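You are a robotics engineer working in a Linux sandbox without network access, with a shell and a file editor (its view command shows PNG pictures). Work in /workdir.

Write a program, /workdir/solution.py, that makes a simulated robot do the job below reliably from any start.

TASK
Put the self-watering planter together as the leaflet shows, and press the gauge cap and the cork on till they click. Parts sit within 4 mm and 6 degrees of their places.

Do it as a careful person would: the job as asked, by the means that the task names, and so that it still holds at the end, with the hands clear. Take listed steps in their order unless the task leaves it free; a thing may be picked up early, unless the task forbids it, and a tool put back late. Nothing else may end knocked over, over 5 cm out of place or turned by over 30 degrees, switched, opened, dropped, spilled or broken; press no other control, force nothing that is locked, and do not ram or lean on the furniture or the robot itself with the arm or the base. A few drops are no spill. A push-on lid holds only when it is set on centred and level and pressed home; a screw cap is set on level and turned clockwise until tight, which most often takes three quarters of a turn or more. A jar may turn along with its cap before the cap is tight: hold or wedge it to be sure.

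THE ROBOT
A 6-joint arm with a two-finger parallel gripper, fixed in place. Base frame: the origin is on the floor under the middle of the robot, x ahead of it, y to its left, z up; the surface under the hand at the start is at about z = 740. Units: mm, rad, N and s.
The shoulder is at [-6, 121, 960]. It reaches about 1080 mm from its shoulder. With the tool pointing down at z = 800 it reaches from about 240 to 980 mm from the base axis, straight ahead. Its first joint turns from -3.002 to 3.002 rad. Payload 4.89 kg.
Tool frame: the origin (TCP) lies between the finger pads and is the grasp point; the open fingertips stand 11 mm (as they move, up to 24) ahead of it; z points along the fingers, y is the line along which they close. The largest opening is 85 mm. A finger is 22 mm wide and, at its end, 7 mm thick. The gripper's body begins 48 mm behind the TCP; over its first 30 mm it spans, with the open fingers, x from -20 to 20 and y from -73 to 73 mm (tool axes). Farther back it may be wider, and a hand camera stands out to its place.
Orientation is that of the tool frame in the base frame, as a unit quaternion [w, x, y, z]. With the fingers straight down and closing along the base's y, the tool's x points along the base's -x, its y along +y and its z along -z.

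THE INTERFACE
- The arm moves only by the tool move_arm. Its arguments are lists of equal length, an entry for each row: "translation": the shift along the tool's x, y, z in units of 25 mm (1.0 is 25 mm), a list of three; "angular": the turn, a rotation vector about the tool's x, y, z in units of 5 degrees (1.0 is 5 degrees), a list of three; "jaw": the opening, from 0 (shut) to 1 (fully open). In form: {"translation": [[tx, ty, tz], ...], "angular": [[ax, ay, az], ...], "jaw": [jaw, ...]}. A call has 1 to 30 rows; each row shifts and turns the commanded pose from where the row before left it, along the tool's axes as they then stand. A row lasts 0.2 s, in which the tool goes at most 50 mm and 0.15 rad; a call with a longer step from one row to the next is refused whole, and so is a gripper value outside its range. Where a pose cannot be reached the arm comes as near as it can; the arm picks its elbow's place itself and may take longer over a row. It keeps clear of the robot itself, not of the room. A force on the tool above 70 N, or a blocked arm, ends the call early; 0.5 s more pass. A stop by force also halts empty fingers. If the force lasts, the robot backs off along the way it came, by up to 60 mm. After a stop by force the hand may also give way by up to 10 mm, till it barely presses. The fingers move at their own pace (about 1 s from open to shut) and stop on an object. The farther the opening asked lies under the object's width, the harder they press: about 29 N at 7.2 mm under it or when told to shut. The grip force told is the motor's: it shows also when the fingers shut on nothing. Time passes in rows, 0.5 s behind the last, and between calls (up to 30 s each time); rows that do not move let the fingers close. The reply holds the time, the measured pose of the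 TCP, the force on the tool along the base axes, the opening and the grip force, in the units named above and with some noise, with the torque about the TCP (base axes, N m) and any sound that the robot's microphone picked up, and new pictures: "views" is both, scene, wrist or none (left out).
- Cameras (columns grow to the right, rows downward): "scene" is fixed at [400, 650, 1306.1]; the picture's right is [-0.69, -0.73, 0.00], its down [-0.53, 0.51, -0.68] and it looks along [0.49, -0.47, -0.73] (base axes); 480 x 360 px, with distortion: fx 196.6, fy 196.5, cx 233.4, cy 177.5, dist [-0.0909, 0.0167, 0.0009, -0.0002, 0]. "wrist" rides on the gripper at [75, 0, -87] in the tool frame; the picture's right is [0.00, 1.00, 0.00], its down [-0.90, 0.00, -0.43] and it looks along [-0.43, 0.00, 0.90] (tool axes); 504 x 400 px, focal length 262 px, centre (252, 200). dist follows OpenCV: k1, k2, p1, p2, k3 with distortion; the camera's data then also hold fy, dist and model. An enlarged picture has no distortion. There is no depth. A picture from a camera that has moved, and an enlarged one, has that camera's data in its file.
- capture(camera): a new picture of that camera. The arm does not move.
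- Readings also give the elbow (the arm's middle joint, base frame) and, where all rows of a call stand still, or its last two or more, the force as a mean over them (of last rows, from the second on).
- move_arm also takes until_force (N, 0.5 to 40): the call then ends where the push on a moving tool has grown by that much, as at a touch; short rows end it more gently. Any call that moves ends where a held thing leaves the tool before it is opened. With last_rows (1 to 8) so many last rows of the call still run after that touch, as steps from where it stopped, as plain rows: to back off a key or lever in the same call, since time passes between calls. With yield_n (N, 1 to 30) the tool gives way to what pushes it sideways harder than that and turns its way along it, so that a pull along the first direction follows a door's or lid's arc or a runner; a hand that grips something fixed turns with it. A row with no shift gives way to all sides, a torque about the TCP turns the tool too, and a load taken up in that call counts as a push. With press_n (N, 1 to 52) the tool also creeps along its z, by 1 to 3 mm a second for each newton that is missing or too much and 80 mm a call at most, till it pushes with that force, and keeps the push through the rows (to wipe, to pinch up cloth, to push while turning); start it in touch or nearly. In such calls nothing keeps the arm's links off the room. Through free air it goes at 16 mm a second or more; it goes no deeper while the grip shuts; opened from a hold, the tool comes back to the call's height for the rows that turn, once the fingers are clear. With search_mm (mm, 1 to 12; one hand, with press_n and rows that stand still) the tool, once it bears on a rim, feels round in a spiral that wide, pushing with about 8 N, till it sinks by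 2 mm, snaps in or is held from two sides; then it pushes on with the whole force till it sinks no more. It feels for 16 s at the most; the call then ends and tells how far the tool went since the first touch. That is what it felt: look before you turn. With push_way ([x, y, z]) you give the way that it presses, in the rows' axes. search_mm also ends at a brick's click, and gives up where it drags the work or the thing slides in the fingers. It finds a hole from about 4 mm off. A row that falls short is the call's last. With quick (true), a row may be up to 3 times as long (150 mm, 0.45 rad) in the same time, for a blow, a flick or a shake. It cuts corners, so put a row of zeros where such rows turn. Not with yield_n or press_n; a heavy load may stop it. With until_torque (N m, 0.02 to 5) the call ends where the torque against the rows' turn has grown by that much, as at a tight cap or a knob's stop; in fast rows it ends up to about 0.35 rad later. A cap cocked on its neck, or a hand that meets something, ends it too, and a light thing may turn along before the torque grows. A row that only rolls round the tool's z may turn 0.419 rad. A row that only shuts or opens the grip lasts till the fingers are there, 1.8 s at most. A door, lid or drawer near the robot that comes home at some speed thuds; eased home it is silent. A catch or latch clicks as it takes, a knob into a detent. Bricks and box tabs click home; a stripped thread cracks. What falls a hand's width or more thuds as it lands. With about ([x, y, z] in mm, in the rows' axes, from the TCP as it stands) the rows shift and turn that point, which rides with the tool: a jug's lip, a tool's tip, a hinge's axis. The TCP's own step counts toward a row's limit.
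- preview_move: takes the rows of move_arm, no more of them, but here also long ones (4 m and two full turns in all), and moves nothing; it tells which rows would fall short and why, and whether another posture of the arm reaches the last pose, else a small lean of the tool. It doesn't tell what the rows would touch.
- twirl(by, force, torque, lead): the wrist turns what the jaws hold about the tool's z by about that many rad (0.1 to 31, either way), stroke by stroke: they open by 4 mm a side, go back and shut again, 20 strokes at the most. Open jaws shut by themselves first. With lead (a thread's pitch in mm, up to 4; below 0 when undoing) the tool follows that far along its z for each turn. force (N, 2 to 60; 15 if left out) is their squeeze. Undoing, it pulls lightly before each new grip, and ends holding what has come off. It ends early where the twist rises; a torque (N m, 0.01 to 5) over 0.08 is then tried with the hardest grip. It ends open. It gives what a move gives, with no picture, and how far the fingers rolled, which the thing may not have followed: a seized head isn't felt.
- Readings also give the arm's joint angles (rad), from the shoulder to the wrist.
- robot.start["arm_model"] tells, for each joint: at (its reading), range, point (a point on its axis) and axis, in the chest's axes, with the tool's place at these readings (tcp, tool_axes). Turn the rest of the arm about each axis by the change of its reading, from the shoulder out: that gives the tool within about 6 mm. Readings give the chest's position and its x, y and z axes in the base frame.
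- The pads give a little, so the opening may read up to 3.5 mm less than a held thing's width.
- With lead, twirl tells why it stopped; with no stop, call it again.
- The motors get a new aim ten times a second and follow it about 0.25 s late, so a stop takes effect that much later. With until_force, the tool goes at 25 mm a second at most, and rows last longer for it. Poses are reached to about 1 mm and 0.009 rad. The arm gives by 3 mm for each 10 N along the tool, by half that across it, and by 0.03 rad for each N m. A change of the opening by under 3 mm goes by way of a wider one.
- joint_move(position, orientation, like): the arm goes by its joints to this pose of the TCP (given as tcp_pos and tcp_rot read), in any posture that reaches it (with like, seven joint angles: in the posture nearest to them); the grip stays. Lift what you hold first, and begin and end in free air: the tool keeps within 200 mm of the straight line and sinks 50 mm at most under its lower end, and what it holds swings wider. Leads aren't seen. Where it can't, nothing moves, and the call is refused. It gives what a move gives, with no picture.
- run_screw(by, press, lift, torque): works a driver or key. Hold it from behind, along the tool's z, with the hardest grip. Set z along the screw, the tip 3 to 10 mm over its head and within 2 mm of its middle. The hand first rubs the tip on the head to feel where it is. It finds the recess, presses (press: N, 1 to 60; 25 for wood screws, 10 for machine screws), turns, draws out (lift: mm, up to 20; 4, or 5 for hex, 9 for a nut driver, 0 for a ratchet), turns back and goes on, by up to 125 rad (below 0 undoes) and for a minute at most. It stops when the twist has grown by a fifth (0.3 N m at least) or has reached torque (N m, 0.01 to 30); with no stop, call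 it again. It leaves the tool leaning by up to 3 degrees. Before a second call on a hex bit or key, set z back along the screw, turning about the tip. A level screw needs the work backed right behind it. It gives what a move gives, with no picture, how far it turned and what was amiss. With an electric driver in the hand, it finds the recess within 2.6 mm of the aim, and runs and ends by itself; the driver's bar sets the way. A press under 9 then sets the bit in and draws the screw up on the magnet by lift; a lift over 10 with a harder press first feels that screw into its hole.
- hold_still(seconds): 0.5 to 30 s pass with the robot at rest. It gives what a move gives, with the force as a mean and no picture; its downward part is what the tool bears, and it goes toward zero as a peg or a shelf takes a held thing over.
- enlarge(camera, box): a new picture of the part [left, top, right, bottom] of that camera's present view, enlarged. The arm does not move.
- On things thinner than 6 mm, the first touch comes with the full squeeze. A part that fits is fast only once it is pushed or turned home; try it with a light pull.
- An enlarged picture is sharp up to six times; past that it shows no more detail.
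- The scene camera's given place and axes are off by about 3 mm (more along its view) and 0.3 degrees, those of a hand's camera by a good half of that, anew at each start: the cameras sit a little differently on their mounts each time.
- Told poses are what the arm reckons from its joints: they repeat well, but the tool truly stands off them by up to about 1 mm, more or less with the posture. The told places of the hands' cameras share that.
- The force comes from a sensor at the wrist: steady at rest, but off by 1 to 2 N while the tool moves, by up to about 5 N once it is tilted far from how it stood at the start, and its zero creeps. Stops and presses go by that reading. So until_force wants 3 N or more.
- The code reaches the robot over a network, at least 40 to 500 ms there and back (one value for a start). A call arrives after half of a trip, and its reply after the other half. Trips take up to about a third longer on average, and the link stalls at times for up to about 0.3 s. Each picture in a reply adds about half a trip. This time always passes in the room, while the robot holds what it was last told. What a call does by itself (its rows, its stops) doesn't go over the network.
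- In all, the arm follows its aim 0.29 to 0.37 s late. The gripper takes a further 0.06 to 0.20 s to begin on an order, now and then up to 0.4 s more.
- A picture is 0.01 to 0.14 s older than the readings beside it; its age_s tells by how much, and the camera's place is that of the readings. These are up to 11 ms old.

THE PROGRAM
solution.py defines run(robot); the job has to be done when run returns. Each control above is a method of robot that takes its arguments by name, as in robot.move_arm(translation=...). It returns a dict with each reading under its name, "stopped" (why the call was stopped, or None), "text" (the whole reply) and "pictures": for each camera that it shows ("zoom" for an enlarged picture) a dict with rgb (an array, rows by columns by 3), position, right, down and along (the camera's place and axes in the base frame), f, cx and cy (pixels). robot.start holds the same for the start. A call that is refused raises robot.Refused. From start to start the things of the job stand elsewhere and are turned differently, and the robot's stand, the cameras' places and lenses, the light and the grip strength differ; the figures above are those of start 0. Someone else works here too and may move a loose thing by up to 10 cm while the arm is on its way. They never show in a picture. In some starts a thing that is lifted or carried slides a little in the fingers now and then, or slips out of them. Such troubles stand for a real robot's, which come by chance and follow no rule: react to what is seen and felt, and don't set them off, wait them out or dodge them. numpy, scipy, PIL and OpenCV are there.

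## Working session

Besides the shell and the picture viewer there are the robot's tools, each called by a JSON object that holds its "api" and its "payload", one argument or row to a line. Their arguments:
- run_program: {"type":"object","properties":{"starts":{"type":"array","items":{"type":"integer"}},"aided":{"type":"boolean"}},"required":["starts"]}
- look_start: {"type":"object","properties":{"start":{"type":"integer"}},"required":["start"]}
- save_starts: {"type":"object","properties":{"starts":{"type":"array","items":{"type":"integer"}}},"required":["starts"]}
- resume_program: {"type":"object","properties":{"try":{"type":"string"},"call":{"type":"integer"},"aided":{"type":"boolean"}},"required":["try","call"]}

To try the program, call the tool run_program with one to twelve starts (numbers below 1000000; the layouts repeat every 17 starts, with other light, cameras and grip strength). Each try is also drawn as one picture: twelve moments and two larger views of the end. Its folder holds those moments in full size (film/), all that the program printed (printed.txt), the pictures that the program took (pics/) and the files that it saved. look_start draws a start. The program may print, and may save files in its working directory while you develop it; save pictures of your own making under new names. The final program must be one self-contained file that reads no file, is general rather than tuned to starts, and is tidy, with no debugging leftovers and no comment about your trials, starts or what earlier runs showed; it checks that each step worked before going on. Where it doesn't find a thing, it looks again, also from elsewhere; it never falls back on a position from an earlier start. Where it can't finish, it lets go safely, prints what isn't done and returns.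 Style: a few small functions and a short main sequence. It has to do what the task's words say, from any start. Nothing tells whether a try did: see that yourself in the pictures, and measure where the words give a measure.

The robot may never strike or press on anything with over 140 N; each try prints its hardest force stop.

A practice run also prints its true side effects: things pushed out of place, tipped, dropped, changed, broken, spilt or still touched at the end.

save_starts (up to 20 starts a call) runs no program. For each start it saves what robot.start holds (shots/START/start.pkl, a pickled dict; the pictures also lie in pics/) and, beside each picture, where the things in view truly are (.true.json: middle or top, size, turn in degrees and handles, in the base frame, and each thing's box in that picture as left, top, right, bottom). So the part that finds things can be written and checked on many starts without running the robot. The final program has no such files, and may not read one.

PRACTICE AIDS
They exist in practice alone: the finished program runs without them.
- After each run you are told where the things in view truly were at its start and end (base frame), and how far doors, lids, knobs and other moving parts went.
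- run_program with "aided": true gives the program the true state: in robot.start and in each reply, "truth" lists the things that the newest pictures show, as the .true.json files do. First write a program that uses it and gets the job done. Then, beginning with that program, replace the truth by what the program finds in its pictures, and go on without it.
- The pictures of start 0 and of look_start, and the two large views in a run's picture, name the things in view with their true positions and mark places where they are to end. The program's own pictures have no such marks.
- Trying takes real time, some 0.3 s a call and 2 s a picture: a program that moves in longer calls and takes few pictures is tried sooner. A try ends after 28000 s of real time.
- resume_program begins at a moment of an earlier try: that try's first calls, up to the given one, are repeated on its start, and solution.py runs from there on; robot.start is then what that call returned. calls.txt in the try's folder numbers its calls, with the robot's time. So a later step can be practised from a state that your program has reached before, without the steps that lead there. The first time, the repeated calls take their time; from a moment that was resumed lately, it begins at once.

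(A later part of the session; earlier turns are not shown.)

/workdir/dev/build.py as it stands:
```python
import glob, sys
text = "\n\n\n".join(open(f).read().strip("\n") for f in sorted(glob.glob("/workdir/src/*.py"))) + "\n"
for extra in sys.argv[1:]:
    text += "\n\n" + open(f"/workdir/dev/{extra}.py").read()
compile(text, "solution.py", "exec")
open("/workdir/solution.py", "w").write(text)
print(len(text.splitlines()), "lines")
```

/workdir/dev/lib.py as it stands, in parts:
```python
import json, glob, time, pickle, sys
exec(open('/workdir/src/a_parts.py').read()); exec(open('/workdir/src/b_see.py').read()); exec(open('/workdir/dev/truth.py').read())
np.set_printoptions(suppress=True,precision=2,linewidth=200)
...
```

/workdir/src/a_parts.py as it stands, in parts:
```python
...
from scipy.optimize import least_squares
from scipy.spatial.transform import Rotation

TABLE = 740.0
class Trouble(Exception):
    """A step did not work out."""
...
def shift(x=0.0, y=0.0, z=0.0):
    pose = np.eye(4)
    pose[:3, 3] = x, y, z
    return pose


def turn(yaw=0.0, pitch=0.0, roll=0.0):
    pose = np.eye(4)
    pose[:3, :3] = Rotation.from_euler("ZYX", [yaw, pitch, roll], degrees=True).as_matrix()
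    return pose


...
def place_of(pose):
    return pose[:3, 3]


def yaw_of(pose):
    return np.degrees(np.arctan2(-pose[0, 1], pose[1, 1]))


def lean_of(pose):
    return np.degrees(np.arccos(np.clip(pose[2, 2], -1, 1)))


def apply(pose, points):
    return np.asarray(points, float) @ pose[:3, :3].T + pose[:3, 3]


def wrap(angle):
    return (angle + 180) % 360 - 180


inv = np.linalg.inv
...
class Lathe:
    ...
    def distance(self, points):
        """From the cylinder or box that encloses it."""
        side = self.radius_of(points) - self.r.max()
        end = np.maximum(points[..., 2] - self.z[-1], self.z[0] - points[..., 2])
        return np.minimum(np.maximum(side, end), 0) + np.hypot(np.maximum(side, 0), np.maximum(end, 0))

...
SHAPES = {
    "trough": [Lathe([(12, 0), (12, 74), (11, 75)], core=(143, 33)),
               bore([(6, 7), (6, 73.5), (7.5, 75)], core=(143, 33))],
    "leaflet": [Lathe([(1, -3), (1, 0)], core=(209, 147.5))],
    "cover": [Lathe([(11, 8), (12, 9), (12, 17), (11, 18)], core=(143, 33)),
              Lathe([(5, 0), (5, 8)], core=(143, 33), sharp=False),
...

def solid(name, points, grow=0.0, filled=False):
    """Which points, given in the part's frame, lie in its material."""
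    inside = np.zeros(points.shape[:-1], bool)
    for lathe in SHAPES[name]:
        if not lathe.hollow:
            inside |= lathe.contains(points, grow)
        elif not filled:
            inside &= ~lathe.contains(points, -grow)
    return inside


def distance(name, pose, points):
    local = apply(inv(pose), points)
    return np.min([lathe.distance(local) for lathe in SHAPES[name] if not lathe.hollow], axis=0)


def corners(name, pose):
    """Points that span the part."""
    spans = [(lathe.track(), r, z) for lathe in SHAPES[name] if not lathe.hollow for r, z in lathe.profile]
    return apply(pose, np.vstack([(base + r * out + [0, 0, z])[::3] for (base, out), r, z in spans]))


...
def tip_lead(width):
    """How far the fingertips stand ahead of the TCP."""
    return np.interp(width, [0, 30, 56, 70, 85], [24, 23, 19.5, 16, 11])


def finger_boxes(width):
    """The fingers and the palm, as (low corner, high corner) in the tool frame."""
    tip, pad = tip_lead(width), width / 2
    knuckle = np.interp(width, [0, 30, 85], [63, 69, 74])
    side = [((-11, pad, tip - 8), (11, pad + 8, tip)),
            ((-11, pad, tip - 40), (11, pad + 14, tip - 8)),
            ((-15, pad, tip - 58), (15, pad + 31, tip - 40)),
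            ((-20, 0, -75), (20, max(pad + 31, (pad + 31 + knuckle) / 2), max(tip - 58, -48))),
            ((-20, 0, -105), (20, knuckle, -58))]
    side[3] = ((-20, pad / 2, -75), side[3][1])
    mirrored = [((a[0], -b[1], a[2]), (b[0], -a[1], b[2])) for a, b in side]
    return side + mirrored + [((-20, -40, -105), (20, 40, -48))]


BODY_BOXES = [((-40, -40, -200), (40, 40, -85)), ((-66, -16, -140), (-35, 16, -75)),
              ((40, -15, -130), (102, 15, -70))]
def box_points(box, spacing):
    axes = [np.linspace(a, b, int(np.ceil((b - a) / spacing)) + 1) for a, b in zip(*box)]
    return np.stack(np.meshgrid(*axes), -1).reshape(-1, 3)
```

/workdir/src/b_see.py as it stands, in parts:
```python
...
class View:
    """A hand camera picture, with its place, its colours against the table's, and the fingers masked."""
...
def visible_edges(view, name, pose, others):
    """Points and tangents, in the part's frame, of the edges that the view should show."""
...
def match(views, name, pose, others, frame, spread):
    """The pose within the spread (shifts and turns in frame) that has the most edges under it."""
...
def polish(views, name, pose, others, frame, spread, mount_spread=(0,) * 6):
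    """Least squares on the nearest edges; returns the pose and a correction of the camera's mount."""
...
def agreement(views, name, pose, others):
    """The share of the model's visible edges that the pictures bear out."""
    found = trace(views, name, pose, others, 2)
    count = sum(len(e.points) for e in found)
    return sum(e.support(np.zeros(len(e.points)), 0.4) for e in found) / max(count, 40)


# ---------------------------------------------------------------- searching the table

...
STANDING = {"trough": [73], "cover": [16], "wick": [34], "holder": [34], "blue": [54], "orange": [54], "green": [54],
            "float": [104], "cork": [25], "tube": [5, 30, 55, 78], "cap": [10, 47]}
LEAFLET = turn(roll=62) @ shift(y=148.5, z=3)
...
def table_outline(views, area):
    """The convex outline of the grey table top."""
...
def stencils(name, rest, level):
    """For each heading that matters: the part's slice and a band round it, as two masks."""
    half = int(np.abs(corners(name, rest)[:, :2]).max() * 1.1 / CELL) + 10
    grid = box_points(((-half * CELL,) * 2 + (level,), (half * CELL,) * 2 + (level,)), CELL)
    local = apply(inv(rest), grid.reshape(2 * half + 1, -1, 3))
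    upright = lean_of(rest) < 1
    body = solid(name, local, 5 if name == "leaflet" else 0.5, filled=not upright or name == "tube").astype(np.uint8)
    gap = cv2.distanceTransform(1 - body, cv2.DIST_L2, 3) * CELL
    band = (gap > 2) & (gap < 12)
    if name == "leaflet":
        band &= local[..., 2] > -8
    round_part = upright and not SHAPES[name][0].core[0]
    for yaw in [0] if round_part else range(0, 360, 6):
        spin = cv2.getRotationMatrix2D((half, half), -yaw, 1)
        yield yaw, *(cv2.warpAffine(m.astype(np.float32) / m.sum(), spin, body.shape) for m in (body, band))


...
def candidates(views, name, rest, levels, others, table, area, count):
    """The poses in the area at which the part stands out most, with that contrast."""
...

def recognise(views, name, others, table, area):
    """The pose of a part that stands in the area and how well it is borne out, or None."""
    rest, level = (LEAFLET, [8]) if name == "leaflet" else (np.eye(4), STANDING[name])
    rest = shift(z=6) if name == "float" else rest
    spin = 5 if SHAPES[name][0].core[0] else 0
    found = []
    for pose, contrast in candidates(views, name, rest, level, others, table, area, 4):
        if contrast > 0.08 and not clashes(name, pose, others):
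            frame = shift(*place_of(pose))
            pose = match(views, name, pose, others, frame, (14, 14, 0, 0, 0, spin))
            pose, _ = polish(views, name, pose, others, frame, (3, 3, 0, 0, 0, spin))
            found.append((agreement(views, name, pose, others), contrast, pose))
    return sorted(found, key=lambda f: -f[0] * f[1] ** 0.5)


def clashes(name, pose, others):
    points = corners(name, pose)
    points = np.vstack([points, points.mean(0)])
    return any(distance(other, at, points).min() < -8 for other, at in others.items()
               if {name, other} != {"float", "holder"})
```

```bash
cd /workdir; python3 - <<'EOF'
s=open('src/a_parts.py').read()
a=s.index('def finger_boxes'); b=s.index('BODY_BOXES')
s=s[:a]+'''def finger_boxes(width):
    """The fingers and the palm, as (low corner, high corner) in the tool frame."""
    tip, pad = tip_lead(width), width / 2
    knuckle = np.interp(width, [0, 30, 85], [63, 69, 74])
    side = [((-11, pad, tip - 8), (11, pad + 8, tip)),
            ((-11, pad, tip - 40), (11, pad + 14, tip - 8)),
            ((-15, pad, tip - 58), (15, pad + 31, tip - 40)),
            ((-20, pad / 2, -75), (20, (pad + 31 + knuckle) / 2, max(tip - 58, -48))),
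            ((-20, 0, -105), (20, knuckle, -58))]
    mirrored = [((a[0], -b[1], a[2]), (b[0], -a[1], b[2])) for a, b in side]
    return side + mirrored + [((-20, -40, -105), (20, 40, -48))]


'''+s[b:]
s=s.replace("from scipy.spatial.transform import Rotation\n","from scipy.spatial.transform import Rotation\n")
open('src/a_parts.py','w').write(s)

s=open('src/b_see.py').read()
a=s.index('def recognise'); b=s.index('def clashes')
s=s[:a]+'''def recognise(views, name, rest, others, table, area):
    """The pose of a part that rests like this somewhere in the area, and a score for it."""
    levels = [8] if name == "leaflet" else np.add(STANDING[name], rest[2, 3] - (6 if name == "float" else 0))
    spin = 0 if is_round(name) else 5
    best = 0, None
    for pose, contrast in candidates(views, name, rest, levels, others, table, area, 4):
        if contrast > max(0.12, best[0]) and not clashes(name, pose, others):
            pose, share = fit(views, name, pose, others, shift(*place_of(pose)), (14, 14, 0, 0, 0, spin))
            best = max(best, (share * contrast, pose), key=lambda found: found[0])
    return best


'''+s[b:]
s=s.replace('''# ---------------------------------------------------------------- searching the table''','''def fit(views, name, pose, others, frame, spread):
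    """The best pose within the spread, and its agreement."""
    pose = match(views, name, pose, others, frame, spread)
    pose, _ = polish(views, name, pose, others, frame, np.minimum(spread, 3))
    return pose, agreement(views, name, pose, others)


# ---------------------------------------------------------------- searching the table''')
s=s.replace('''    round_part = upright and not SHAPES[name][0].core[0]
    for yaw in [0] if round_part else range(0, 360, 6):''','''    for yaw in [0] if upright and is_round(name) else range(0, 360, 6):''')
open('src/b_see.py','w').write(s)

s=open('src/a_parts.py').read()
s=s.replace('''def solid(name''','''def is_round(name):
    return not SHAPES[name][0].core[0]


def solid(name''',1)
open('src/a_parts.py','w').write(s)
EOF
cat > src/c_arm.py <<'EOF'
# ---------------------------------------------------------------- the arm

SHOULDER = np.array([60.0, 0.0, 960.0])
DOWN = turn(pitch=180)
OPEN = 85.0


def swing_of(tool):
    """The first joint's angle for that pose of the tool."""
    x, y, _ = apply(tool, (0, 0, -242)) - SHOULDER
    return np.degrees(np.arctan2(y, x) - np.arcsin(134 / max(np.hypot(x, y), 134)))


def reachable(tool):
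    wrist = apply(tool, (0, 0, -242)) - SHOULDER
    side = turn(swing_of(tool))[:3, 1]
    link = np.cross(side, tool[:3, 2])
    stretch = np.linalg.norm(wrist + 100 * link / np.linalg.norm(link) - 134 * side)
    return stretch < 805 and np.hypot(*wrist[:2]) > 280 and abs(wrap(yaw_of(tool) - swing_of(tool))) < 168


def raised(tool, height):
    """The pose at that height or higher, drawn towards the base as far as the reach asks."""
    tool = shift(z=max(height - tool[2, 3], 0)) @ tool
    inward = shift(*(SHOULDER - place_of(tool))[:2] / 80)
    for _ in range(40):
        if reachable(tool) or np.hypot(*tool[:2, 3]) < 600:
            break
        tool = inward @ tool
    return tool


def between(start, goal, pace):
    """Poses up to goal, pace mm apart at most, turning the way that the wrist allows."""
    yaws = [swing_of(p) + wrap(yaw_of(p) - swing_of(p)) for p in (start, goal)]
    first, last = (Rotation.from_matrix((turn(-yaw) @ p)[:3, :3]) for yaw, p in zip(yaws, (start, goal)))
    lean, way = (first.inv() * last).as_rotvec(), place_of(goal) - place_of(start)
    angle = abs(yaws[1] - yaws[0]) + np.degrees(np.linalg.norm(lean))
    count = int(max(np.linalg.norm(way) / pace, angle / min(pace, 7.5))) + 1
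    for share in np.arange(1, count + 1) / count:
        pose = shift(*(place_of(start) + share * way)) @ turn(yaws[0] + share * (yaws[1] - yaws[0]))
        pose[:3, :3] = pose[:3, :3] @ (first * Rotation.from_rotvec(share * lean)).as_matrix()
        yield pose


def hand_points(opening):
    return np.vstack([box_points(box, 8) for box in finger_boxes(opening)] + [box_points(box, 16) for box in BODY_BOXES])


def clearance(tool, points, things):
    """The least gap between points that ride with the tool and the things."""
    world = apply(tool, points)
    return min([distance(name, pose, world).min() for name, pose in things.items()
                if distance(name, pose, world[::40]).min() < 110], default=99)


class Hand:
    """The gripper with its camera."""

    def __init__(self, robot):
        self.robot, self.opening, self.mount, self.sounds = robot, OPEN, np.eye(4), []
        self.note(robot.start)
        self.lens = View(robot.start["pictures"]["wrist"], self.pose, self.width, self.mount)
        self.eye = inv(self.pose) @ self.lens.camera

    def note(self, reply):
        self.pose = shift(*reply["tcp_pos"])
        self.pose[:3, :3] = Rotation.from_quat(np.roll(reply["tcp_rot"], -1)).as_matrix()
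        self.width = reply["width"]
        self.sounds.append(str(reply.get("heard", "")))
        return reply["stopped"]

    def follow(self, poses, **options):
        """Runs one row for each pose; tells why it stopped, if it did."""
        steps = [inv(a) @ b for a, b in zip([self.pose, *poses], poses)]
        for rows in (steps[k:k + 30] for k in range(0, len(steps), 30)):
            turns = Rotation.from_matrix(np.array(rows)[:, :3, :3]).as_rotvec(degrees=True)
            stopped = self.note(self.robot.move_arm(
                translation=[(place_of(row) / 25).tolist() for row in rows], angular=(turns / 5).tolist(),
                jaw=[self.opening / OPEN] * len(rows), **options))
            if stopped:
                return stopped
        return None

    def move(self, *goals, pace=40):
        """Goes through the goals in free air and comes to rest at the last."""
        for _ in range(3):
            legs = zip([self.pose, *goals], goals)
            stopped = self.follow([pose for leg in legs for pose in between(*leg, pace)] + [goals[-1]] * 2)
            miss = np.linalg.norm(place_of(self.pose) - place_of(goals[-1]))
            if stopped or miss > 25:
                raise Trouble(f"the arm was stopped on its way ({stopped or 'out of reach'})")
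            if miss < 0.6:
                return
            goals = goals[-1:]

    def feel(self, goal, pace, force=6):
        """Goes towards goal; tells whether it touched something first."""
        return bool(self.follow(list(between(self.pose, goal, pace)), until_force=force))

    def press(self, force, rows, **options):
        """Presses straight down."""
        self.follow([self.pose] * rows, press_n=force, push_way=(-self.pose[2, :3]).tolist(), **options)

    def grip(self, opening):
        self.opening = float(np.clip(opening, 0, OPEN))
        self.follow([self.pose] * 2)

    def look(self, points=None, margin=10):
        """A picture, enlarged round the points if any are given."""
        size = self.lens.size
        low, span = 0 * size, size
        if points is not None:
            camera = self.pose @ self.eye @ self.mount
            pixels = np.clip(self.lens.pixels(points, camera), 0, size)
            border = margin * self.lens.f / np.linalg.norm(points.mean(0) - place_of(camera))
            span = size * np.clip(((np.ptp(pixels, axis=0) + 2 * border) / size).max(), 0.25, 1)
            low = np.clip((pixels.min(0) + pixels.max(0) - span) / 2, 0, size - span)
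        reply = self.robot.enlarge(camera="wrist", box=np.rint([*low, *(low + span)]).astype(int).tolist())
        return View(reply["pictures"]["zoom"], self.pose, self.width, self.mount)

    def travel(self, goal, things, load=np.zeros((0, 3))):
        """Up, across and down, at the lowest height at which hand and load pass well clear."""
        points = np.vstack([hand_points(max(self.width, self.opening)), load])
        for height in range(900, 1200, 25):
            way = raised(self.pose, height), raised(goal, height)
            if all(clearance(pose, points, things) > 30 for pose in [way[0], *between(*way, 30)]):
                break
        self.move(*way, goal)
EOF
cat > src/d_job.py <<'EOF'
# ---------------------------------------------------------------- knowing where things are

AREA = np.array([(230, -400), (1150, 850)])
SURVEY = [(470, 420), (470, 0), (760, -20), (720, 440)]
THINGS = ["trough", "leaflet", "cover", "wick", "holder", "blue", "orange", "green", "float", "cork", "tube", "cap"]


class Scene(dict):
    """The things' poses by name, with the table's outline and the parts that make up the planter."""

    def __init__(self):
        self.table, self.planter = None, ["trough"]

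    def without(self, *names):
        return {name: pose for name, pose in self.items() if name not in names}

    def put(self, name, pose):
        """Notes a thing's pose; what is built into the planter goes along with it."""
        if name in self.planter and name in self:
            change = pose @ inv(self[name])
            self.update({part: change @ self[part] for part in self.planter})
        self[name] = pose


def view_from(hand, scene, x, y, height, yaw=0):
    hand.travel(raised(shift(x, y, height) @ turn(yaw) @ DOWN, height), scene)
    return hand.look()


def standing(name):
    return {"leaflet": LEAFLET, "float": shift(z=6)}.get(name, np.eye(4))


def survey(hand):
    """Finds every thing on the table."""
    scene = Scene()
    hand.move(raised(hand.pose, 1130))
    views = [view_from(hand, scene, x, y, 1130) for x, y in SURVEY]
    scene.table = table_outline(views, AREA)
    for name in THINGS:
        score, pose = recognise(views, name, standing(name), scene, scene.table, AREA)
        if pose is None:
            raise Trouble(f"the {name} is not to be seen")
        scene[name] = pose
    return scene


def calibrate(hand, scene):
    """Corrects the camera's told mount by looking at the trough from three sides."""
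    pose, others = scene["trough"], scene.without("trough")
    views = [view_from(hand, scene, *place_of(pose)[:2], 960, yaw) for yaw in (-90, 0, 90)]
    frame = shift(*place_of(pose))
    pose, _ = fit(views, "trough", pose, others, frame, (10, 10, 0, 0, 0, 2))
    for _ in range(3):
        pose, change = polish(views, "trough", pose, others, frame, (3, 3, 0, 0, 0, 1), (2, 2, 2, 0.2, 0.2, 0.2))
        hand.mount = hand.mount @ change
        for view in views:
            view.camera = view.told @ hand.mount
    scene["trough"] = pose


def track(hand, scene, name, others):
    """Measures a thing afresh from where the hand is; tells how well the picture agrees."""
    pose = scene[name]
    spread = (10, 10, 0, 0, 0, 0 if is_round(name) else 3)
    pose, share = fit([hand.look(corners(name, pose), 12)], name, pose, others, shift(*place_of(pose)), spread)
    scene.put(name, pose)
    return share


# ---------------------------------------------------------------- picking up

@dataclass
class Step:
    """How a part goes onto its base, and how it is held."""
    base: str
    seat: tuple         # x and z of the part's place, in the base's frame
    entry: float        # the part first meets its base this far above its place
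    width: float        # the opening with the part held
    height: float       # of the fingertips above the part's underside
    spots: tuple = (0,)  # along the part, where it may be held
    sides: tuple = tuple(range(0, 360, 15))
    clicks: bool = False


STEPS = {
    "wick": Step("trough", (-40, 7), 9, 30, 28, (0, 25, -25), (0, 180)),
    "cover": Step("trough", (0, 69), 6, 21, 6, (-6,), (90, 270)),
    "green": Step("cover", (-108, -24), 42, 56, 46),
    "orange": Step("cover", (-40, -24), 42, 56, 44),
    "blue": Step("cover", (28, -24), 42, 56, 44),
    "tube": Step("cover", (128, -52), 70, 29.3, 72),
    "float": Step("tube", (0, 4), 92, 10.3, 97),
    "cap": Step("tube", (0, 88), 8, 30.4, 20, clicks=True),
    "cork": Step("cover", (83, 23), 13, 31.2, 15.5, clicks=True),
}
SPARE = 20


def seat_of(scene, name):
    step = STEPS[name]
    return scene[step.base] @ shift(x=step.seat[0], z=step.seat[1])


def grips(name, pose):
    """Poses of the tool, in the part's frame, that hold it; the plainest come first."""
    step = STEPS[name]
    sides = sorted(step.sides, key=lambda side: abs(wrap(yaw_of(pose) + side - 45)))
    for tilt in (0, -8, 8, -16, 16, -24, 24, -32, 32):
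        height = step.height + 6 * np.cos(np.radians(tilt)) + 11 * np.sin(np.radians(abs(tilt)))
        for spot in step.spots:
            for side in sides:
                yield shift(x=spot, z=height) @ turn(side, tilt) @ DOWN @ shift(z=6 - tip_lead(step.width))


def room_at(tool, points, things, rise):
    """The hand's least clearance on its way down to a pose, or -inf if that is out of reach."""
    way = [shift(z=z) @ tool for z in np.linspace(0, rise, 4)]
    if not (reachable(way[0]) and reachable(way[-1])):
        return -np.inf
    return min(clearance(pose, points, things) for pose in way)


def roomiest(options, room, enough):
    """The first option with enough room, else the one with the most; and its room."""
    best = None, -np.inf
    for option in options:
        best = max(best, (option, room(option)), key=lambda pair: pair[1])
        if best[1] >= enough:
            break
    return best


def placing(scene, name, held):
    """The tool's pose that brings a part, held like this, to its place; and the room there."""
    step = STEPS[name]
    seat = seat_of(scene, name)
    spins = range(0, 360, 90) if is_round(name) else (0, 180) if name == "wick" else (0,)
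    tools = [seat @ turn(spin - is_round(name) * yaw_of(inv(held))) @ inv(held) for spin in spins]
    tools.sort(key=lambda tool: abs(wrap(yaw_of(tool) - yaw_of(seat) - 180)))
    things = scene.without(name, "trough", "cover", "wick", step.base)
    return roomiest(tools, lambda tool: room_at(tool, hand_points(step.width + 7), things, step.entry + 30), 4)


def choose_grip(scene, name):
    points, things = hand_points(STEPS[name].width + SPARE), scene.without(name)

    def room(grip):
        gap = room_at(scene[name] @ grip, points, things, 75)
        return min(gap, 3 * placing(scene, name, inv(grip))[1]) if gap > 0 else gap

    grip, gap = roomiest(grips(name, scene[name]), room, 12)
    if gap < 0:
        raise Trouble(f"there is no room to take the {name}")
    return grip


def pick(hand, scene, name):
    """Takes a part and lifts it; returns its pose in the tool frame."""
    step = STEPS[name]
    grip = choose_grip(scene, name)
    hand.opening = step.width + SPARE
    hand.travel(shift(z=75) @ scene[name] @ grip, scene)
    track(hand, scene, name, scene.without(name))
    hand.move(shift(z=45) @ scene[name] @ grip)
    if hand.feel(scene[name] @ grip, 5):
        raise Trouble(f"the fingers met something beside the {name}")
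    hand.move(scene[name] @ grip)
    hand.grip(0)
    if abs(hand.width - step.width) > 3:
        raise Trouble(f"the fingers missed the {name}")
    del scene[name]
    hand.move(shift(z=50) @ hand.pose, pace=15)
    return inv(grip)


# ---------------------------------------------------------------- putting in

def measure_held(hand, scene, name, held):
    """The part's pose in the tool frame, as the camera shows it now."""
    pose = hand.pose @ held
    pinch = hand.pose @ shift(z=tip_lead(hand.width) - 6)
    spread = (5, 0.7, 5, 0.5, 4, 0 if is_round(name) else 1.5)
    pose, share = fit([hand.look(corners(name, pose))], name, pose, scene, pinch, spread)
    return inv(hand.pose) @ pose


def place(hand, scene, name, held):
    step = STEPS[name]
    hover = shift(z=step.entry + 30)
    load = corners(name, held)
    hand.travel(hover @ placing(scene, name, held)[0], scene, load)
    held = measure_held(hand, scene, name, held)
    anchor = "trough" if step.base == "trough" else "cover"
    track(hand, scene, anchor, {**scene.without(anchor), name: hand.pose @ held})
    goal = placing(scene, name, held)[0]
    hand.move(shift(z=step.entry + 4) @ goal, pace=10)
    hand.feel(shift(z=step.entry - 5) @ goal, 1.5) or hand.feel(shift(z=3) @ goal, 4) or hand.feel(shift(z=-5) @ goal, 1.5)
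    print(name, "gap", (place_of(hand.pose) - place_of(goal)).round(1))
    if step.clicks:
        hand.press(25, 10)
        print(name, "pressed", (place_of(hand.pose) - place_of(goal)).round(1), hand.sounds[-3:])
    hand.grip(step.width + 7)
    scene[name] = seat_of(scene, name) if is_round(name) else goal @ held
    scene.planter.append(name)
    hand.move(shift(z=75) @ hand.pose, pace=15)
    pose, share = fit([hand.look(corners(name, scene[name]))], name, scene[name], scene.without(name), scene[name], (4, 4, 5, 3, 3, 0 if is_round(name) else 2))
    print(name, "seated", place_of(inv(scene[name]) @ pose).round(1), lean_of(pose).round(1), round(share, 2))


def run(robot):
    hand = Hand(robot)
    scene = survey(hand)
    calibrate(hand, scene)
    for name in STEPS:
        place(hand, scene, name, pick(hand, scene, name))
    hand.move(raised(hand.pose, 1050))
EOF
cat > dev/debug.py <<'EOF'
# ---- development hooks
import pickle, time
np.set_printoptions(suppress=True, precision=2, linewidth=200)
_SHORT = {'clay wick':'wick','bamboo cover':'cover','green potted succulent':'green','orange potted succulent':'orange','blue potted succulent':'blue','gauge tube':'tube','red float':'float','gauge cap':'cap','filler cork':'cork','ceramic trough':'trough','gauge holder':'holder','planter leaflet':'leaflet'}
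_D = dict(n=0, truth={}, calls=0, clock=0, hand=None, log=open('log.txt', 'w'))
def _log(*a): print('[%d %.0fs]' % (_D['calls'], _D['clock']), *a, file=_D['log'], flush=True)
_print = print
def print(*a, **k):
    if 'file' not in k: _log('>>', *a)
    _print(*a, **k)
class _Spy:
    def __init__(s, r): s.r = r; s.start = r.start; s.Refused = r.Refused; s.see(r.start, 'start', {})
    def see(s, rep, what, kw):
        _D['clock'] = rep.get('clock', _D['clock'])
        for t in rep.get('truth', []):
            n = _SHORT.get(t['name'], t['name']); old = _D['truth'].get(n); _D['truth'][n] = t
            if old and 'centre' in t and np.linalg.norm(np.subtract(t['centre'], old['centre'])) > 2.5: _log('   truth', n, old['centre'], '->', t['centre'], t.get('yaw'), t.get('tilt'), t.get('foot_top_z'))
        if what == 'move_arm':
            opt = {k: v for k, v in kw.items() if k not in ('translation', 'angular', 'jaw', 'push_way')}
            _log('      mv', len(kw['jaw']), opt or '', rep['tcp_pos'], 'F', rep['wrist_force'], 'w', rep['width'], rep.get('heard', ''), (rep['stopped'] or '')[:90], 'SHORT' if 'reach' in rep['text'] else '')
    def __getattr__(s, what):
        def call(**kw):
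            rep = getattr(s.r, what)(**kw); _D['calls'] += 1; s.see(rep, what, kw); return rep
        return call
_view_init = View.__init__
def _vi(s, picture, tool, width, mount):
    _view_init(s, picture, tool, width, mount); s.args = (picture, tool.copy(), width, mount.copy())
View.__init__ = _vi
def _overlay(v, name, pose, others):
    im = np.clip((v.args[0]['rgb'][:, :, ::-1] / 255.) ** .65 * 255, 0, 255).astype(np.uint8)
    im = cv2.resize(im, None, fx=1.5, fy=1.5, interpolation=cv2.INTER_CUBIC)
    P, _ = visible_edges(v, name, pose, others)
    for u, w in (v.pixels(apply(pose, P)) + .5) * 1.5 - .5: cv2.circle(im, (int(round(u)), int(round(w))), 1, (0, 255, 0), -1)
    return im
_fit = fit
def fit(views, name, pose, others, frame, spread):
    import sys
    out, share = _fit(views, name, pose, others, frame, spread)
    who = sys._getframe(1).f_code.co_name
    d = inv(frame) @ out @ inv(pose) @ frame
    t = _D['truth'].get(name); err = ''
    if t and 'centre' in t and name != 'leaflet':
        c = corners(name, out); err = 'err %s dz %.1f' % (apply(out, (0, 0, np.ptp(corners(name, np.eye(4))[:, 2]) / 2))[:2] - t['centre'][:2], c[:, 2].min() - t['foot_top_z'][0])
    _D['n'] += 1
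    _log('fit%03d' % _D['n'], who, name, 'a=%.2f' % share, 'at', place_of(out).round(1), 'yaw %.1f' % yaw_of(out), 'd', place_of(d).round(1), Rotation.from_matrix(d[:3, :3]).as_rotvec(degrees=True).round(1), err)
    if who != 'recognise':
        cv2.imwrite('f%03d_%s_%s.jpg' % (_D['n'], who, name), _overlay(views[-1], name, out, others))
        pickle.dump(dict(views=[v.args for v in views], name=name, pose=pose, others=dict(others), frame=frame, spread=spread, out=out, truth=t), open('f%03d_%s_%s.pkl' % (_D['n'], who, name), 'wb'))
    return out, share
_calibrate = calibrate
def calibrate(hand, scene):
    _calibrate(hand, scene); _log('mount', place_of(hand.mount), Rotation.from_matrix(hand.mount[:3, :3]).as_rotvec(degrees=True), 'trough', place_of(scene['trough']), yaw_of(scene['trough']))
_run = run
def run(robot):
    t = time.process_time()
    try: _run(_Spy(robot))
    finally: _log('cpu', time.process_time() - t)
EOF
python3 dev/build.py debug
```

```text
920 lines
```

{"api": "run_program", "payload": {
  "starts": [4],
  "aided": true
}}

```text
start 4: the program ran to its end; ended at 472 s after 239 calls; force stops 0; side effects: none; picture: runs/009_start4/film.png
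truly, at the start (base frame, mm): clay wick middle [648.0, 524.0, 758.0], turned 28.0 degrees; bamboo cover middle [437.0, 187.0, 758.0], turned -62.0 degrees; green potted succulent middle [639.0, 4.0, 795.0], turned -128.0 degrees; orange potted succulent middle [630.0, -142.0, 782.0], turned -71.0 degrees; blue potted succulent middle [721.0, -112.0, 789.0], turned 76.0 degrees; gauge tube middle [760.0, 327.0, 788.0], turned -149.0 degrees; red float middle [765.0, 16.0, 803.0], turned -89.0 degrees; gauge cap middle [766.0, 420.0, 765.0], turned -9.0 degrees; filler cork middle [455.0, 553.0, 755.0], turned 100.0 degrees; ceramic trough middle [670.0, 250.0, 777.0], turned -90.0 degrees
truly, at the end (base frame, mm): bamboo cover middle [671.0, 238.0, 830.0], turned 90.0 degrees; green potted succulent middle [671.0, 133.0, 851.0], turned 98.0 degrees; orange potted succulent middle [671.0, 200.0, 833.0], turned 149.0 degrees; blue potted succulent middle [671.0, 268.0, 837.0], turned -58.0 degrees; gauge tube middle [569.0, 574.0, 753.0], turned -143.0 degrees; red float middle [670.0, 367.0, 804.0], turned 135.0 degrees; gauge cap middle [673.0, 370.0, 853.0], turned -161.0 degrees; filler cork middle [670.0, 320.0, 856.0], turned -38.0 degrees; ceramic trough middle [670.0, 250.0, 777.0], turned -90.0 degrees; planter leaflet middle [938.0, 265.0, 873.0], turned -95.0 degrees; gauge holder middle [764.0, 49.0, 758.0], turned -90.0 degrees
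wick gap [-0.3  0.1  3.6]
wick seated [-4.9  2.6 -3.8] 2.8 0.9
cover gap [0.  0.2 9.8]
cover seated [3.1 1.3 4. ] 2.0 0.79
green gap [-0.6  0.4  1.3]
green seated [ 2.4 -1.   6.7] 0.4 0.84
orange gap [-0.7 -0.3  9.4]
orange seated [-2.5  1.7  4.5] 2.7 0.59
blue gap [-0.5  0.5 -1.5]
blue seated [ 4.9 -0.6  3.9] 1.1 0.77
tube gap [ 0.3  0.1 71. ]
tube seated [ 2.3 -0.   6.6] 3.2 0.22
float gap [-0.7  0.3 -5.1]
float seated [-1.8  3.   6.1] 2.6 0.26
cap gap [-0.7 -0.6 -4.5]
cap pressed [ -0.1   0.2 -16.2] ['', '', '']
cap seated [ 3.1 -2.  -3. ] 1.0 0.47
cork gap [0.3 0.2 8.4]
cork pressed [0.8 0.2 7.9] ['', '', '']
cork seated [-3.1  0.5  4.2] 2.2 0.48
```

```bash
cd /workdir/runs/009_start4; ls | head -80 | tr '\n' ' '; grep -v recognise log.txt | head -90 | cut -c1-200
```

```text
calls.txt f019_calibrate_trough.jpg f019_calibrate_trough.pkl f020_track_wick.jpg f020_track_wick.pkl f021_measure_held_wick.jpg f021_measure_held_wick.pkl f022_track_trough.jpg f022_track_trough.pkl f023_place_wick.jpg f023_place_wick.pkl f024_track_cover.jpg f024_track_cover.pkl f025_measure_held_cover.jpg f025_measure_held_cover.pkl f026_track_trough.jpg f026_track_trough.pkl f027_place_cover.jpg f027_place_cover.pkl f028_track_green.jpg f028_track_green.pkl f029_measure_held_green.jpg f029_measure_held_green.pkl f030_track_cover.jpg f030_track_cover.pkl f031_place_green.jpg f031_place_green.pkl f032_track_orange.jpg f032_track_orange.pkl f033_measure_held_orange.jpg f033_measure_held_orange.pkl f034_track_cover.jpg f034_track_cover.pkl f035_place_orange.jpg f035_place_orange.pkl f036_track_blue.jpg f036_track_blue.pkl f037_measure_held_blue.jpg f037_measure_held_blue.pkl f038_track_cover.jpg f038_track_cover.pkl f039_place_blue.jpg f039_place_blue.pkl f040_track_tube.jpg f040_track_tube.pkl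 f041_measure_held_tube.jpg f041_measure_held_tube.pkl f042_track_cover.jpg f042_track_cover.pkl f043_place_tube.jpg f043_place_tube.pkl f044_track_float.jpg f044_track_float.pkl f045_measure_held_float.jpg f045_measure_held_float.pkl f046_track_cover.jpg f046_track_cover.pkl f047_place_float.jpg f047_place_float.pkl f048_track_cap.jpg f048_track_cap.pkl f049_measure_held_cap.jpg f049_measure_held_cap.pkl f050_track_cover.jpg f050_track_cover.pkl f051_place_cap.jpg f051_place_cap.pkl f052_track_cork.jpg f052_track_cork.pkl f053_measure_held_cork.jpg f053_measure_held_cork.pkl f054_track_cover.jpg f054_track_cover.pkl f055_place_cork.jpg f055_place_cork.pkl film film.png log.txt pics printed.txt [1 2s]       mv 5  [399.7, 382.2, 1130.0] F [-0.3, 0.8, 0.1] w 85.1   
[2 4s]       mv 6  [470.3, 420.6, 1129.3] F [-0.1, 0.4, 0.4] w 85.1   
[3 6s]       mv 3  [469.7, 419.4, 1130.5] F [-0.3, 0.4, 0.8] w 85.1   
[4 7s]       mv 3  [470.1, 420.9, 1130.4] F [-0.2, 0.6, 0.6] w 85.1   
[6 11s]       mv 15  [469.6, -0.8, 1129.8] F [0.1, 0.6, 0.5] w 85.1   
[7 13s]       mv 3  [470.1, 0.1, 1129.6] F [-0.1, 0.4, 0.0] w 85.1   
[9 16s]       mv 12  [760.2, -20.2, 1130.6] F [-0.2, 0.2, 0.1] w 85.1   
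[10 18s]       mv 3  [760.0, -20.2, 1129.5] F [-0.6, 0.6, 0.2] w 85.1   
[12 22s]       mv 16  [720.2, 440.1, 1129.3] F [-0.4, -0.3, 0.5] w 85.1   
[13 24s]       mv 3  [720.1, 440.0, 1130.5] F [-0.3, 0.1, 0.5] w 85.1   
[15 47s]       mv 17  [666.5, 251.4, 960.3] F [-0.2, 0.7, 0.4] w 85.1   
[17 51s]       mv 17  [666.5, 251.5, 960.3] F [-0.2, 0.7, -0.1] w 85.1   
[19 56s]       mv 17  [666.5, 251.7, 960.4] F [0.0, 0.3, -0.1] w 85.1   
[20 57s]       mv 3  [666.4, 250.5, 959.8] F [-0.5, 0.4, 0.5] w 85.1   
[21 59s]       mv 3  [666.8, 251.4, 959.6] F [0.0, 0.6, 0.1] w 85.1   
[22 59s] fit019 calibrate trough a=0.45 at [667.  245.9 740. ] yaw 89.9 d [ 0.4 -5.3  0. ] [ 0.   0.  -0.1] err [-2.99 -4.13] dz 0.0
[22 59s] mount [ 2.03  1.22 -0.51] [ 0.13 -0.11 -0.  ] trough [667.42 246.59 740.  ] 89.88453565703163
[23 64s]       mv 13  [645.4, 524.7, 865.6] F [-0.2, 0.4, -0.1] w 50.5   
[24 65s]       mv 3  [645.3, 524.7, 865.4] F [0.1, 0.3, -0.2] w 50.5   
[25 67s]       mv 3  [644.4, 526.4, 866.8] F [0.1, 0.2, 0.0] w 50.5   
[26 67s] fit020 track wick a=0.83 at [644.5 526.  740. ] yaw 27.4 d [0.  0.7 0. ] [0. 0. 0.] err [-3.46  2.05] dz 1.0
[27 69s]       mv 3  [644.5, 525.5, 835.2] F [0.2, 0.5, 0.4] w 50.5   
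[28 70s]       mv 3  [644.3, 526.6, 836.3] F [-0.2, 0.2, 0.1] w 50.5   
[29 72s]       mv 3  [644.4, 526.6, 836.3] F [-0.1, 0.2, 0.0] w 50.5   
[30 74s]       mv 10 {'until_force': 6} [645.0, 525.3, 791.1] F [-0.1, 0.2, 0.5] w 50.5   
[31 76s]       mv 3  [643.8, 525.6, 791.4] F [-0.6, 0.3, 0.1] w 50.5   
[32 77s]       mv 3  [645.0, 526.1, 791.0] F [-0.8, 0.3, 0.1] w 50.5   
[33 80s]    truth wick [648.0, 524.0, 758.0] -> [647.0, 527.0, 758.0] 27.0 0 [740.0, 777.0]
[33 80s]       mv 2  [645.1, 525.9, 791.3] F [-1.0, -0.1, 2.3] w 30.0   
[34 82s]    truth wick [647.0, 527.0, 758.0] -> [646.0, 527.0, 807.0] 27.0 0 [789.0, 826.0]
[34 82s]       mv 6  [644.8, 526.1, 840.4] F [0.0, 0.3, -3.3] w 30.0   
[35 83s]       mv 3  [645.0, 526.3, 841.4] F [0.0, 0.2, -3.1] w 30.0   
[36 89s]    truth wick [646.0, 527.0, 808.0] -> [667.0, 204.0, 805.0] -90.0 0 [787.0, 824.0]
[36 89s]       mv 24  [667.0, 205.9, 838.4] F [-0.2, 0.3, -2.7] w 30.0   
[37 90s]       mv 3  [667.4, 207.1, 836.4] F [-0.4, 0.4, -2.8] w 30.0   
[38 92s]       mv 3  [667.2, 206.2, 837.5] F [0.1, -0.1, -2.9] w 30.0   
[39 92s] fit021 measure_held wick a=0.00 at [668.4 204.  780.5] yaw -91.7 d [0.6 0.8 6.1] [-0.2 -4.7  1.7] err [1.27 1.48] dz -11.4
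[40 92s] fit022 track trough a=0.87 at [673.1 240.8 740. ] yaw 89.9 d [ 5.7 -5.8  0. ] [ 0.  0. -0.] err [ 3.1  -9.21] dz 0.0
[41 95s]    truth wick [667.0, 204.0, 805.0] -> [672.0, 199.0, 784.0] -89.0 5 [757.0, 811.0]
[41 95s]       mv 5  [672.6, 198.4, 817.1] F [-0.3, 0.4, -2.5] w 30.0   
[42 97s]    truth wick [672.0, 199.0, 784.0] -> [672.0, 200.0, 775.0] -89.0 5 [748.0, 802.0]
[42 97s]       mv 7 {'until_force': 6} [672.1, 198.8, 807.6] F [-0.2, 0.4, -2.0] w 30.0   
[43 98s]       mv 1 {'until_force': 6} [672.1, 198.1, 807.7] F [0.1, 0.9, -0.2] w 30.0   
[44 100s]       mv 6 {'until_force': 6} [672.0, 198.4, 807.6] F [-0.4, 0.7, -2.0] w 30.0  stopped in row 4: the force on the tool changed by as much as was asked; the commanded pos 
[44 100s] >> wick gap [-0.3  0.1  3.6]
[45 101s]    truth wick [672.0, 199.0, 774.0] -> [672.0, 202.0, 773.0] -89.0 4 [747.0, 799.0]
[45 101s]       mv 2  [672.1, 198.5, 807.6] F [0.1, 0.5, 0.0] w 37.6   
[46 104s]       mv 8  [672.9, 198.2, 882.2] F [-0.4, 0.3, -0.2] w 37.6   
[47 105s]       mv 3  [671.6, 198.4, 882.5] F [0.0, 0.1, -0.2] w 37.6   
[48 105s] fit023 place wick a=0.90 at [675.6 205.7 743.2] yaw -89.0 d [-4.9  2.6 -3.8] [-0.4 -2.8  1.1] err [3.73 4.54] dz -7.6
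[48 105s] >> wick seated [-4.9  2.6 -3.8] 2.8 0.9
[49 109s]       mv 15  [431.5, 194.1, 844.3] F [0.1, 0.2, 0.5] w 41.4   
[50 111s]       mv 3  [431.2, 193.2, 844.4] F [0.1, 0.3, 0.5] w 41.4   
[51 111s] fit024 track cover a=0.72 at [441.  186.3 740. ] yaw -61.8 d [ 7.  -1.9  0. ] [0. 0. 0.] err [ 3.97 -0.72] dz 0.0
[52 113s]       mv 3  [437.9, 192.3, 814.6] F [-0.2, 0.4, 0.5] w 41.4   
[53 114s]       mv 3  [438.7, 191.2, 814.4] F [-0.1, 0.6, 0.3] w 41.4   
[54 116s]       mv 3  [437.8, 191.2, 814.6] F [-0.1, 0.3, -0.1] w 41.4   
[55 119s]       mv 10 {'until_force': 6} [437.9, 191.4, 769.0] F [0.0, 0.6, 0.3] w 41.4   
[56 120s]       mv 3  [438.0, 191.1, 770.0] F [-0.2, 0.4, 0.3] w 41.4   
[57 122s]       mv 3  [438.1, 192.3, 768.8] F [-0.4, 0.5, 0.1] w 41.4   
[58 123s]       mv 3  [438.2, 191.3, 769.0] F [-0.2, 0.6, 0.2] w 41.4   
[59 125s]    truth cover [437.0, 187.0, 758.0] -> [439.0, 185.0, 758.0] -62.0 0 [740.0, 776.0]
[59 125s]       mv 2  [438.5, 191.3, 769.6] F [-0.3, -0.2, 0.5] w 21.7   
[60 127s]    truth cover [439.0, 185.0, 758.0] -> [440.0, 186.0, 807.0] -62.0 5 [785.0, 829.0]
[60 127s]       mv 6  [438.2, 191.5, 819.8] F [0.0, 0.6, -1.7] w 21.3   
[61 133s]    truth cover [440.0, 186.0, 807.0] -> [674.0, 240.0, 861.0] 90.0 5 [838.0, 883.0]
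[61 133s]       mv 27  [673.6, 233.9, 873.8] F [-0.8, 0.4, -1.1] w 21.3   
[62 135s]       mv 3  [673.6, 235.0, 874.1] F [-0.7, 0.7, -1.0] w 21.3   
[63 135s] fit025 measure_held cover a=0.49 at [672.6 241.5 846.4] yaw 91.2 d [ 0.5  0.2 -1.5] [-0.3  2.3 -1.2] err [-0.73  0.27] dz 4.4
[64 135s] fit026 track trough a=0.65 at [667.9 229.4 740. ] yaw 89.9 d [ -5.1 -11.4  -0. ] [0. 0. 0.] err [ -2.05 -20.58] dz 0.0
[65 138s]    truth cover [674.0, 241.0, 861.0] -> [668.0, 229.0, 835.0] 89.0 3 [814.0, 856.0]
[65 138s]       mv 6  [666.9, 223.0, 847.2] F [-0.5, 0.3, -1.2] w 21.3   
[66 139s]       mv 3  [667.6, 222.5, 847.2] F [-0.8, 0.1, -0.6] w 21.3   
[67 141s]       mv 3  [667.9, 223.6, 847.1] F [-0.3, 0.2, -0.7] w 21.3   
[68 142s]       mv 7 {'until_force': 6} [667.8, 223.5, 846.6] F [0.0, 0.0, -1.1] w 20.9  stopped in row 4: the force on the tool changed by as much as was asked; the commanded pos 
[68 142s] >> cover gap [0.  0.2 9.8]
[69 144s]    truth cover [669.0, 230.0, 834.0] -> [669.0, 230.0, 831.0] 89.0 2 [809.0, 854.0]
[69 144s]       mv 2  [667.7, 223.6, 846.7] F [-0.1, 0.4, 0.0] w 28.5   
[70 146s]       mv 8  [667.9, 224.6, 921.2] F [-0.2, 0.6, -0.4] w 28.5   
[71 148s]       mv 3  [667.7, 223.6, 922.3] F [-0.3, -0.5, -0.8] w 28.5   
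[72 148s] fit027 place cover a=0.79 at [666.7 232.6 813. ] yaw 89.1 d [3.1 1.3 4. ] [ 1.5  1.4 -0.8] err [-1.88  3.01] dz -0.5
[72 148s] >> cover seated [3.1 1.3 4. ] 2.0 0.79
[73 152s]       mv 11  [635.1, 4.8, 881.3] F [-0.1, 0.6, 0.4] w 76.4   
[74 154s]       mv 3  [635.2, 5.1, 880.3] F [0.1, 0.5, 0.3] w 76.4   
[75 154s] fit028 track green a=0.69 at [635.7   4.9 740. ] yaw -0.0 d [ 0.2 -0.3  0. ] [0. 0. 0.] err [-3.26  0.94] dz 0.0
[76 155s]       mv 3  [636.1, 4.9, 851.0] F [-0.1, 0.0, 0.2] w 76.4   
[77 157s]       mv 3  [635.2, 5.2, 850.1] F [-0.2, 0.0, 0.2] w 76.4   
[78 158s]       mv 3  [636.5, 4.9, 850.0] F [-0.5, 0.5, 0.1] w 76.4   
[79 161s]       mv 9 {'until_force': 6} [635.7, 5.2, 806.9] F [-0.1, 0.4, 0.6] w 76.4   
[80 163s]       mv 3  [635.7, 5.1, 805.0] F [0.2, 0.8, 0.3] w 76.4   
```

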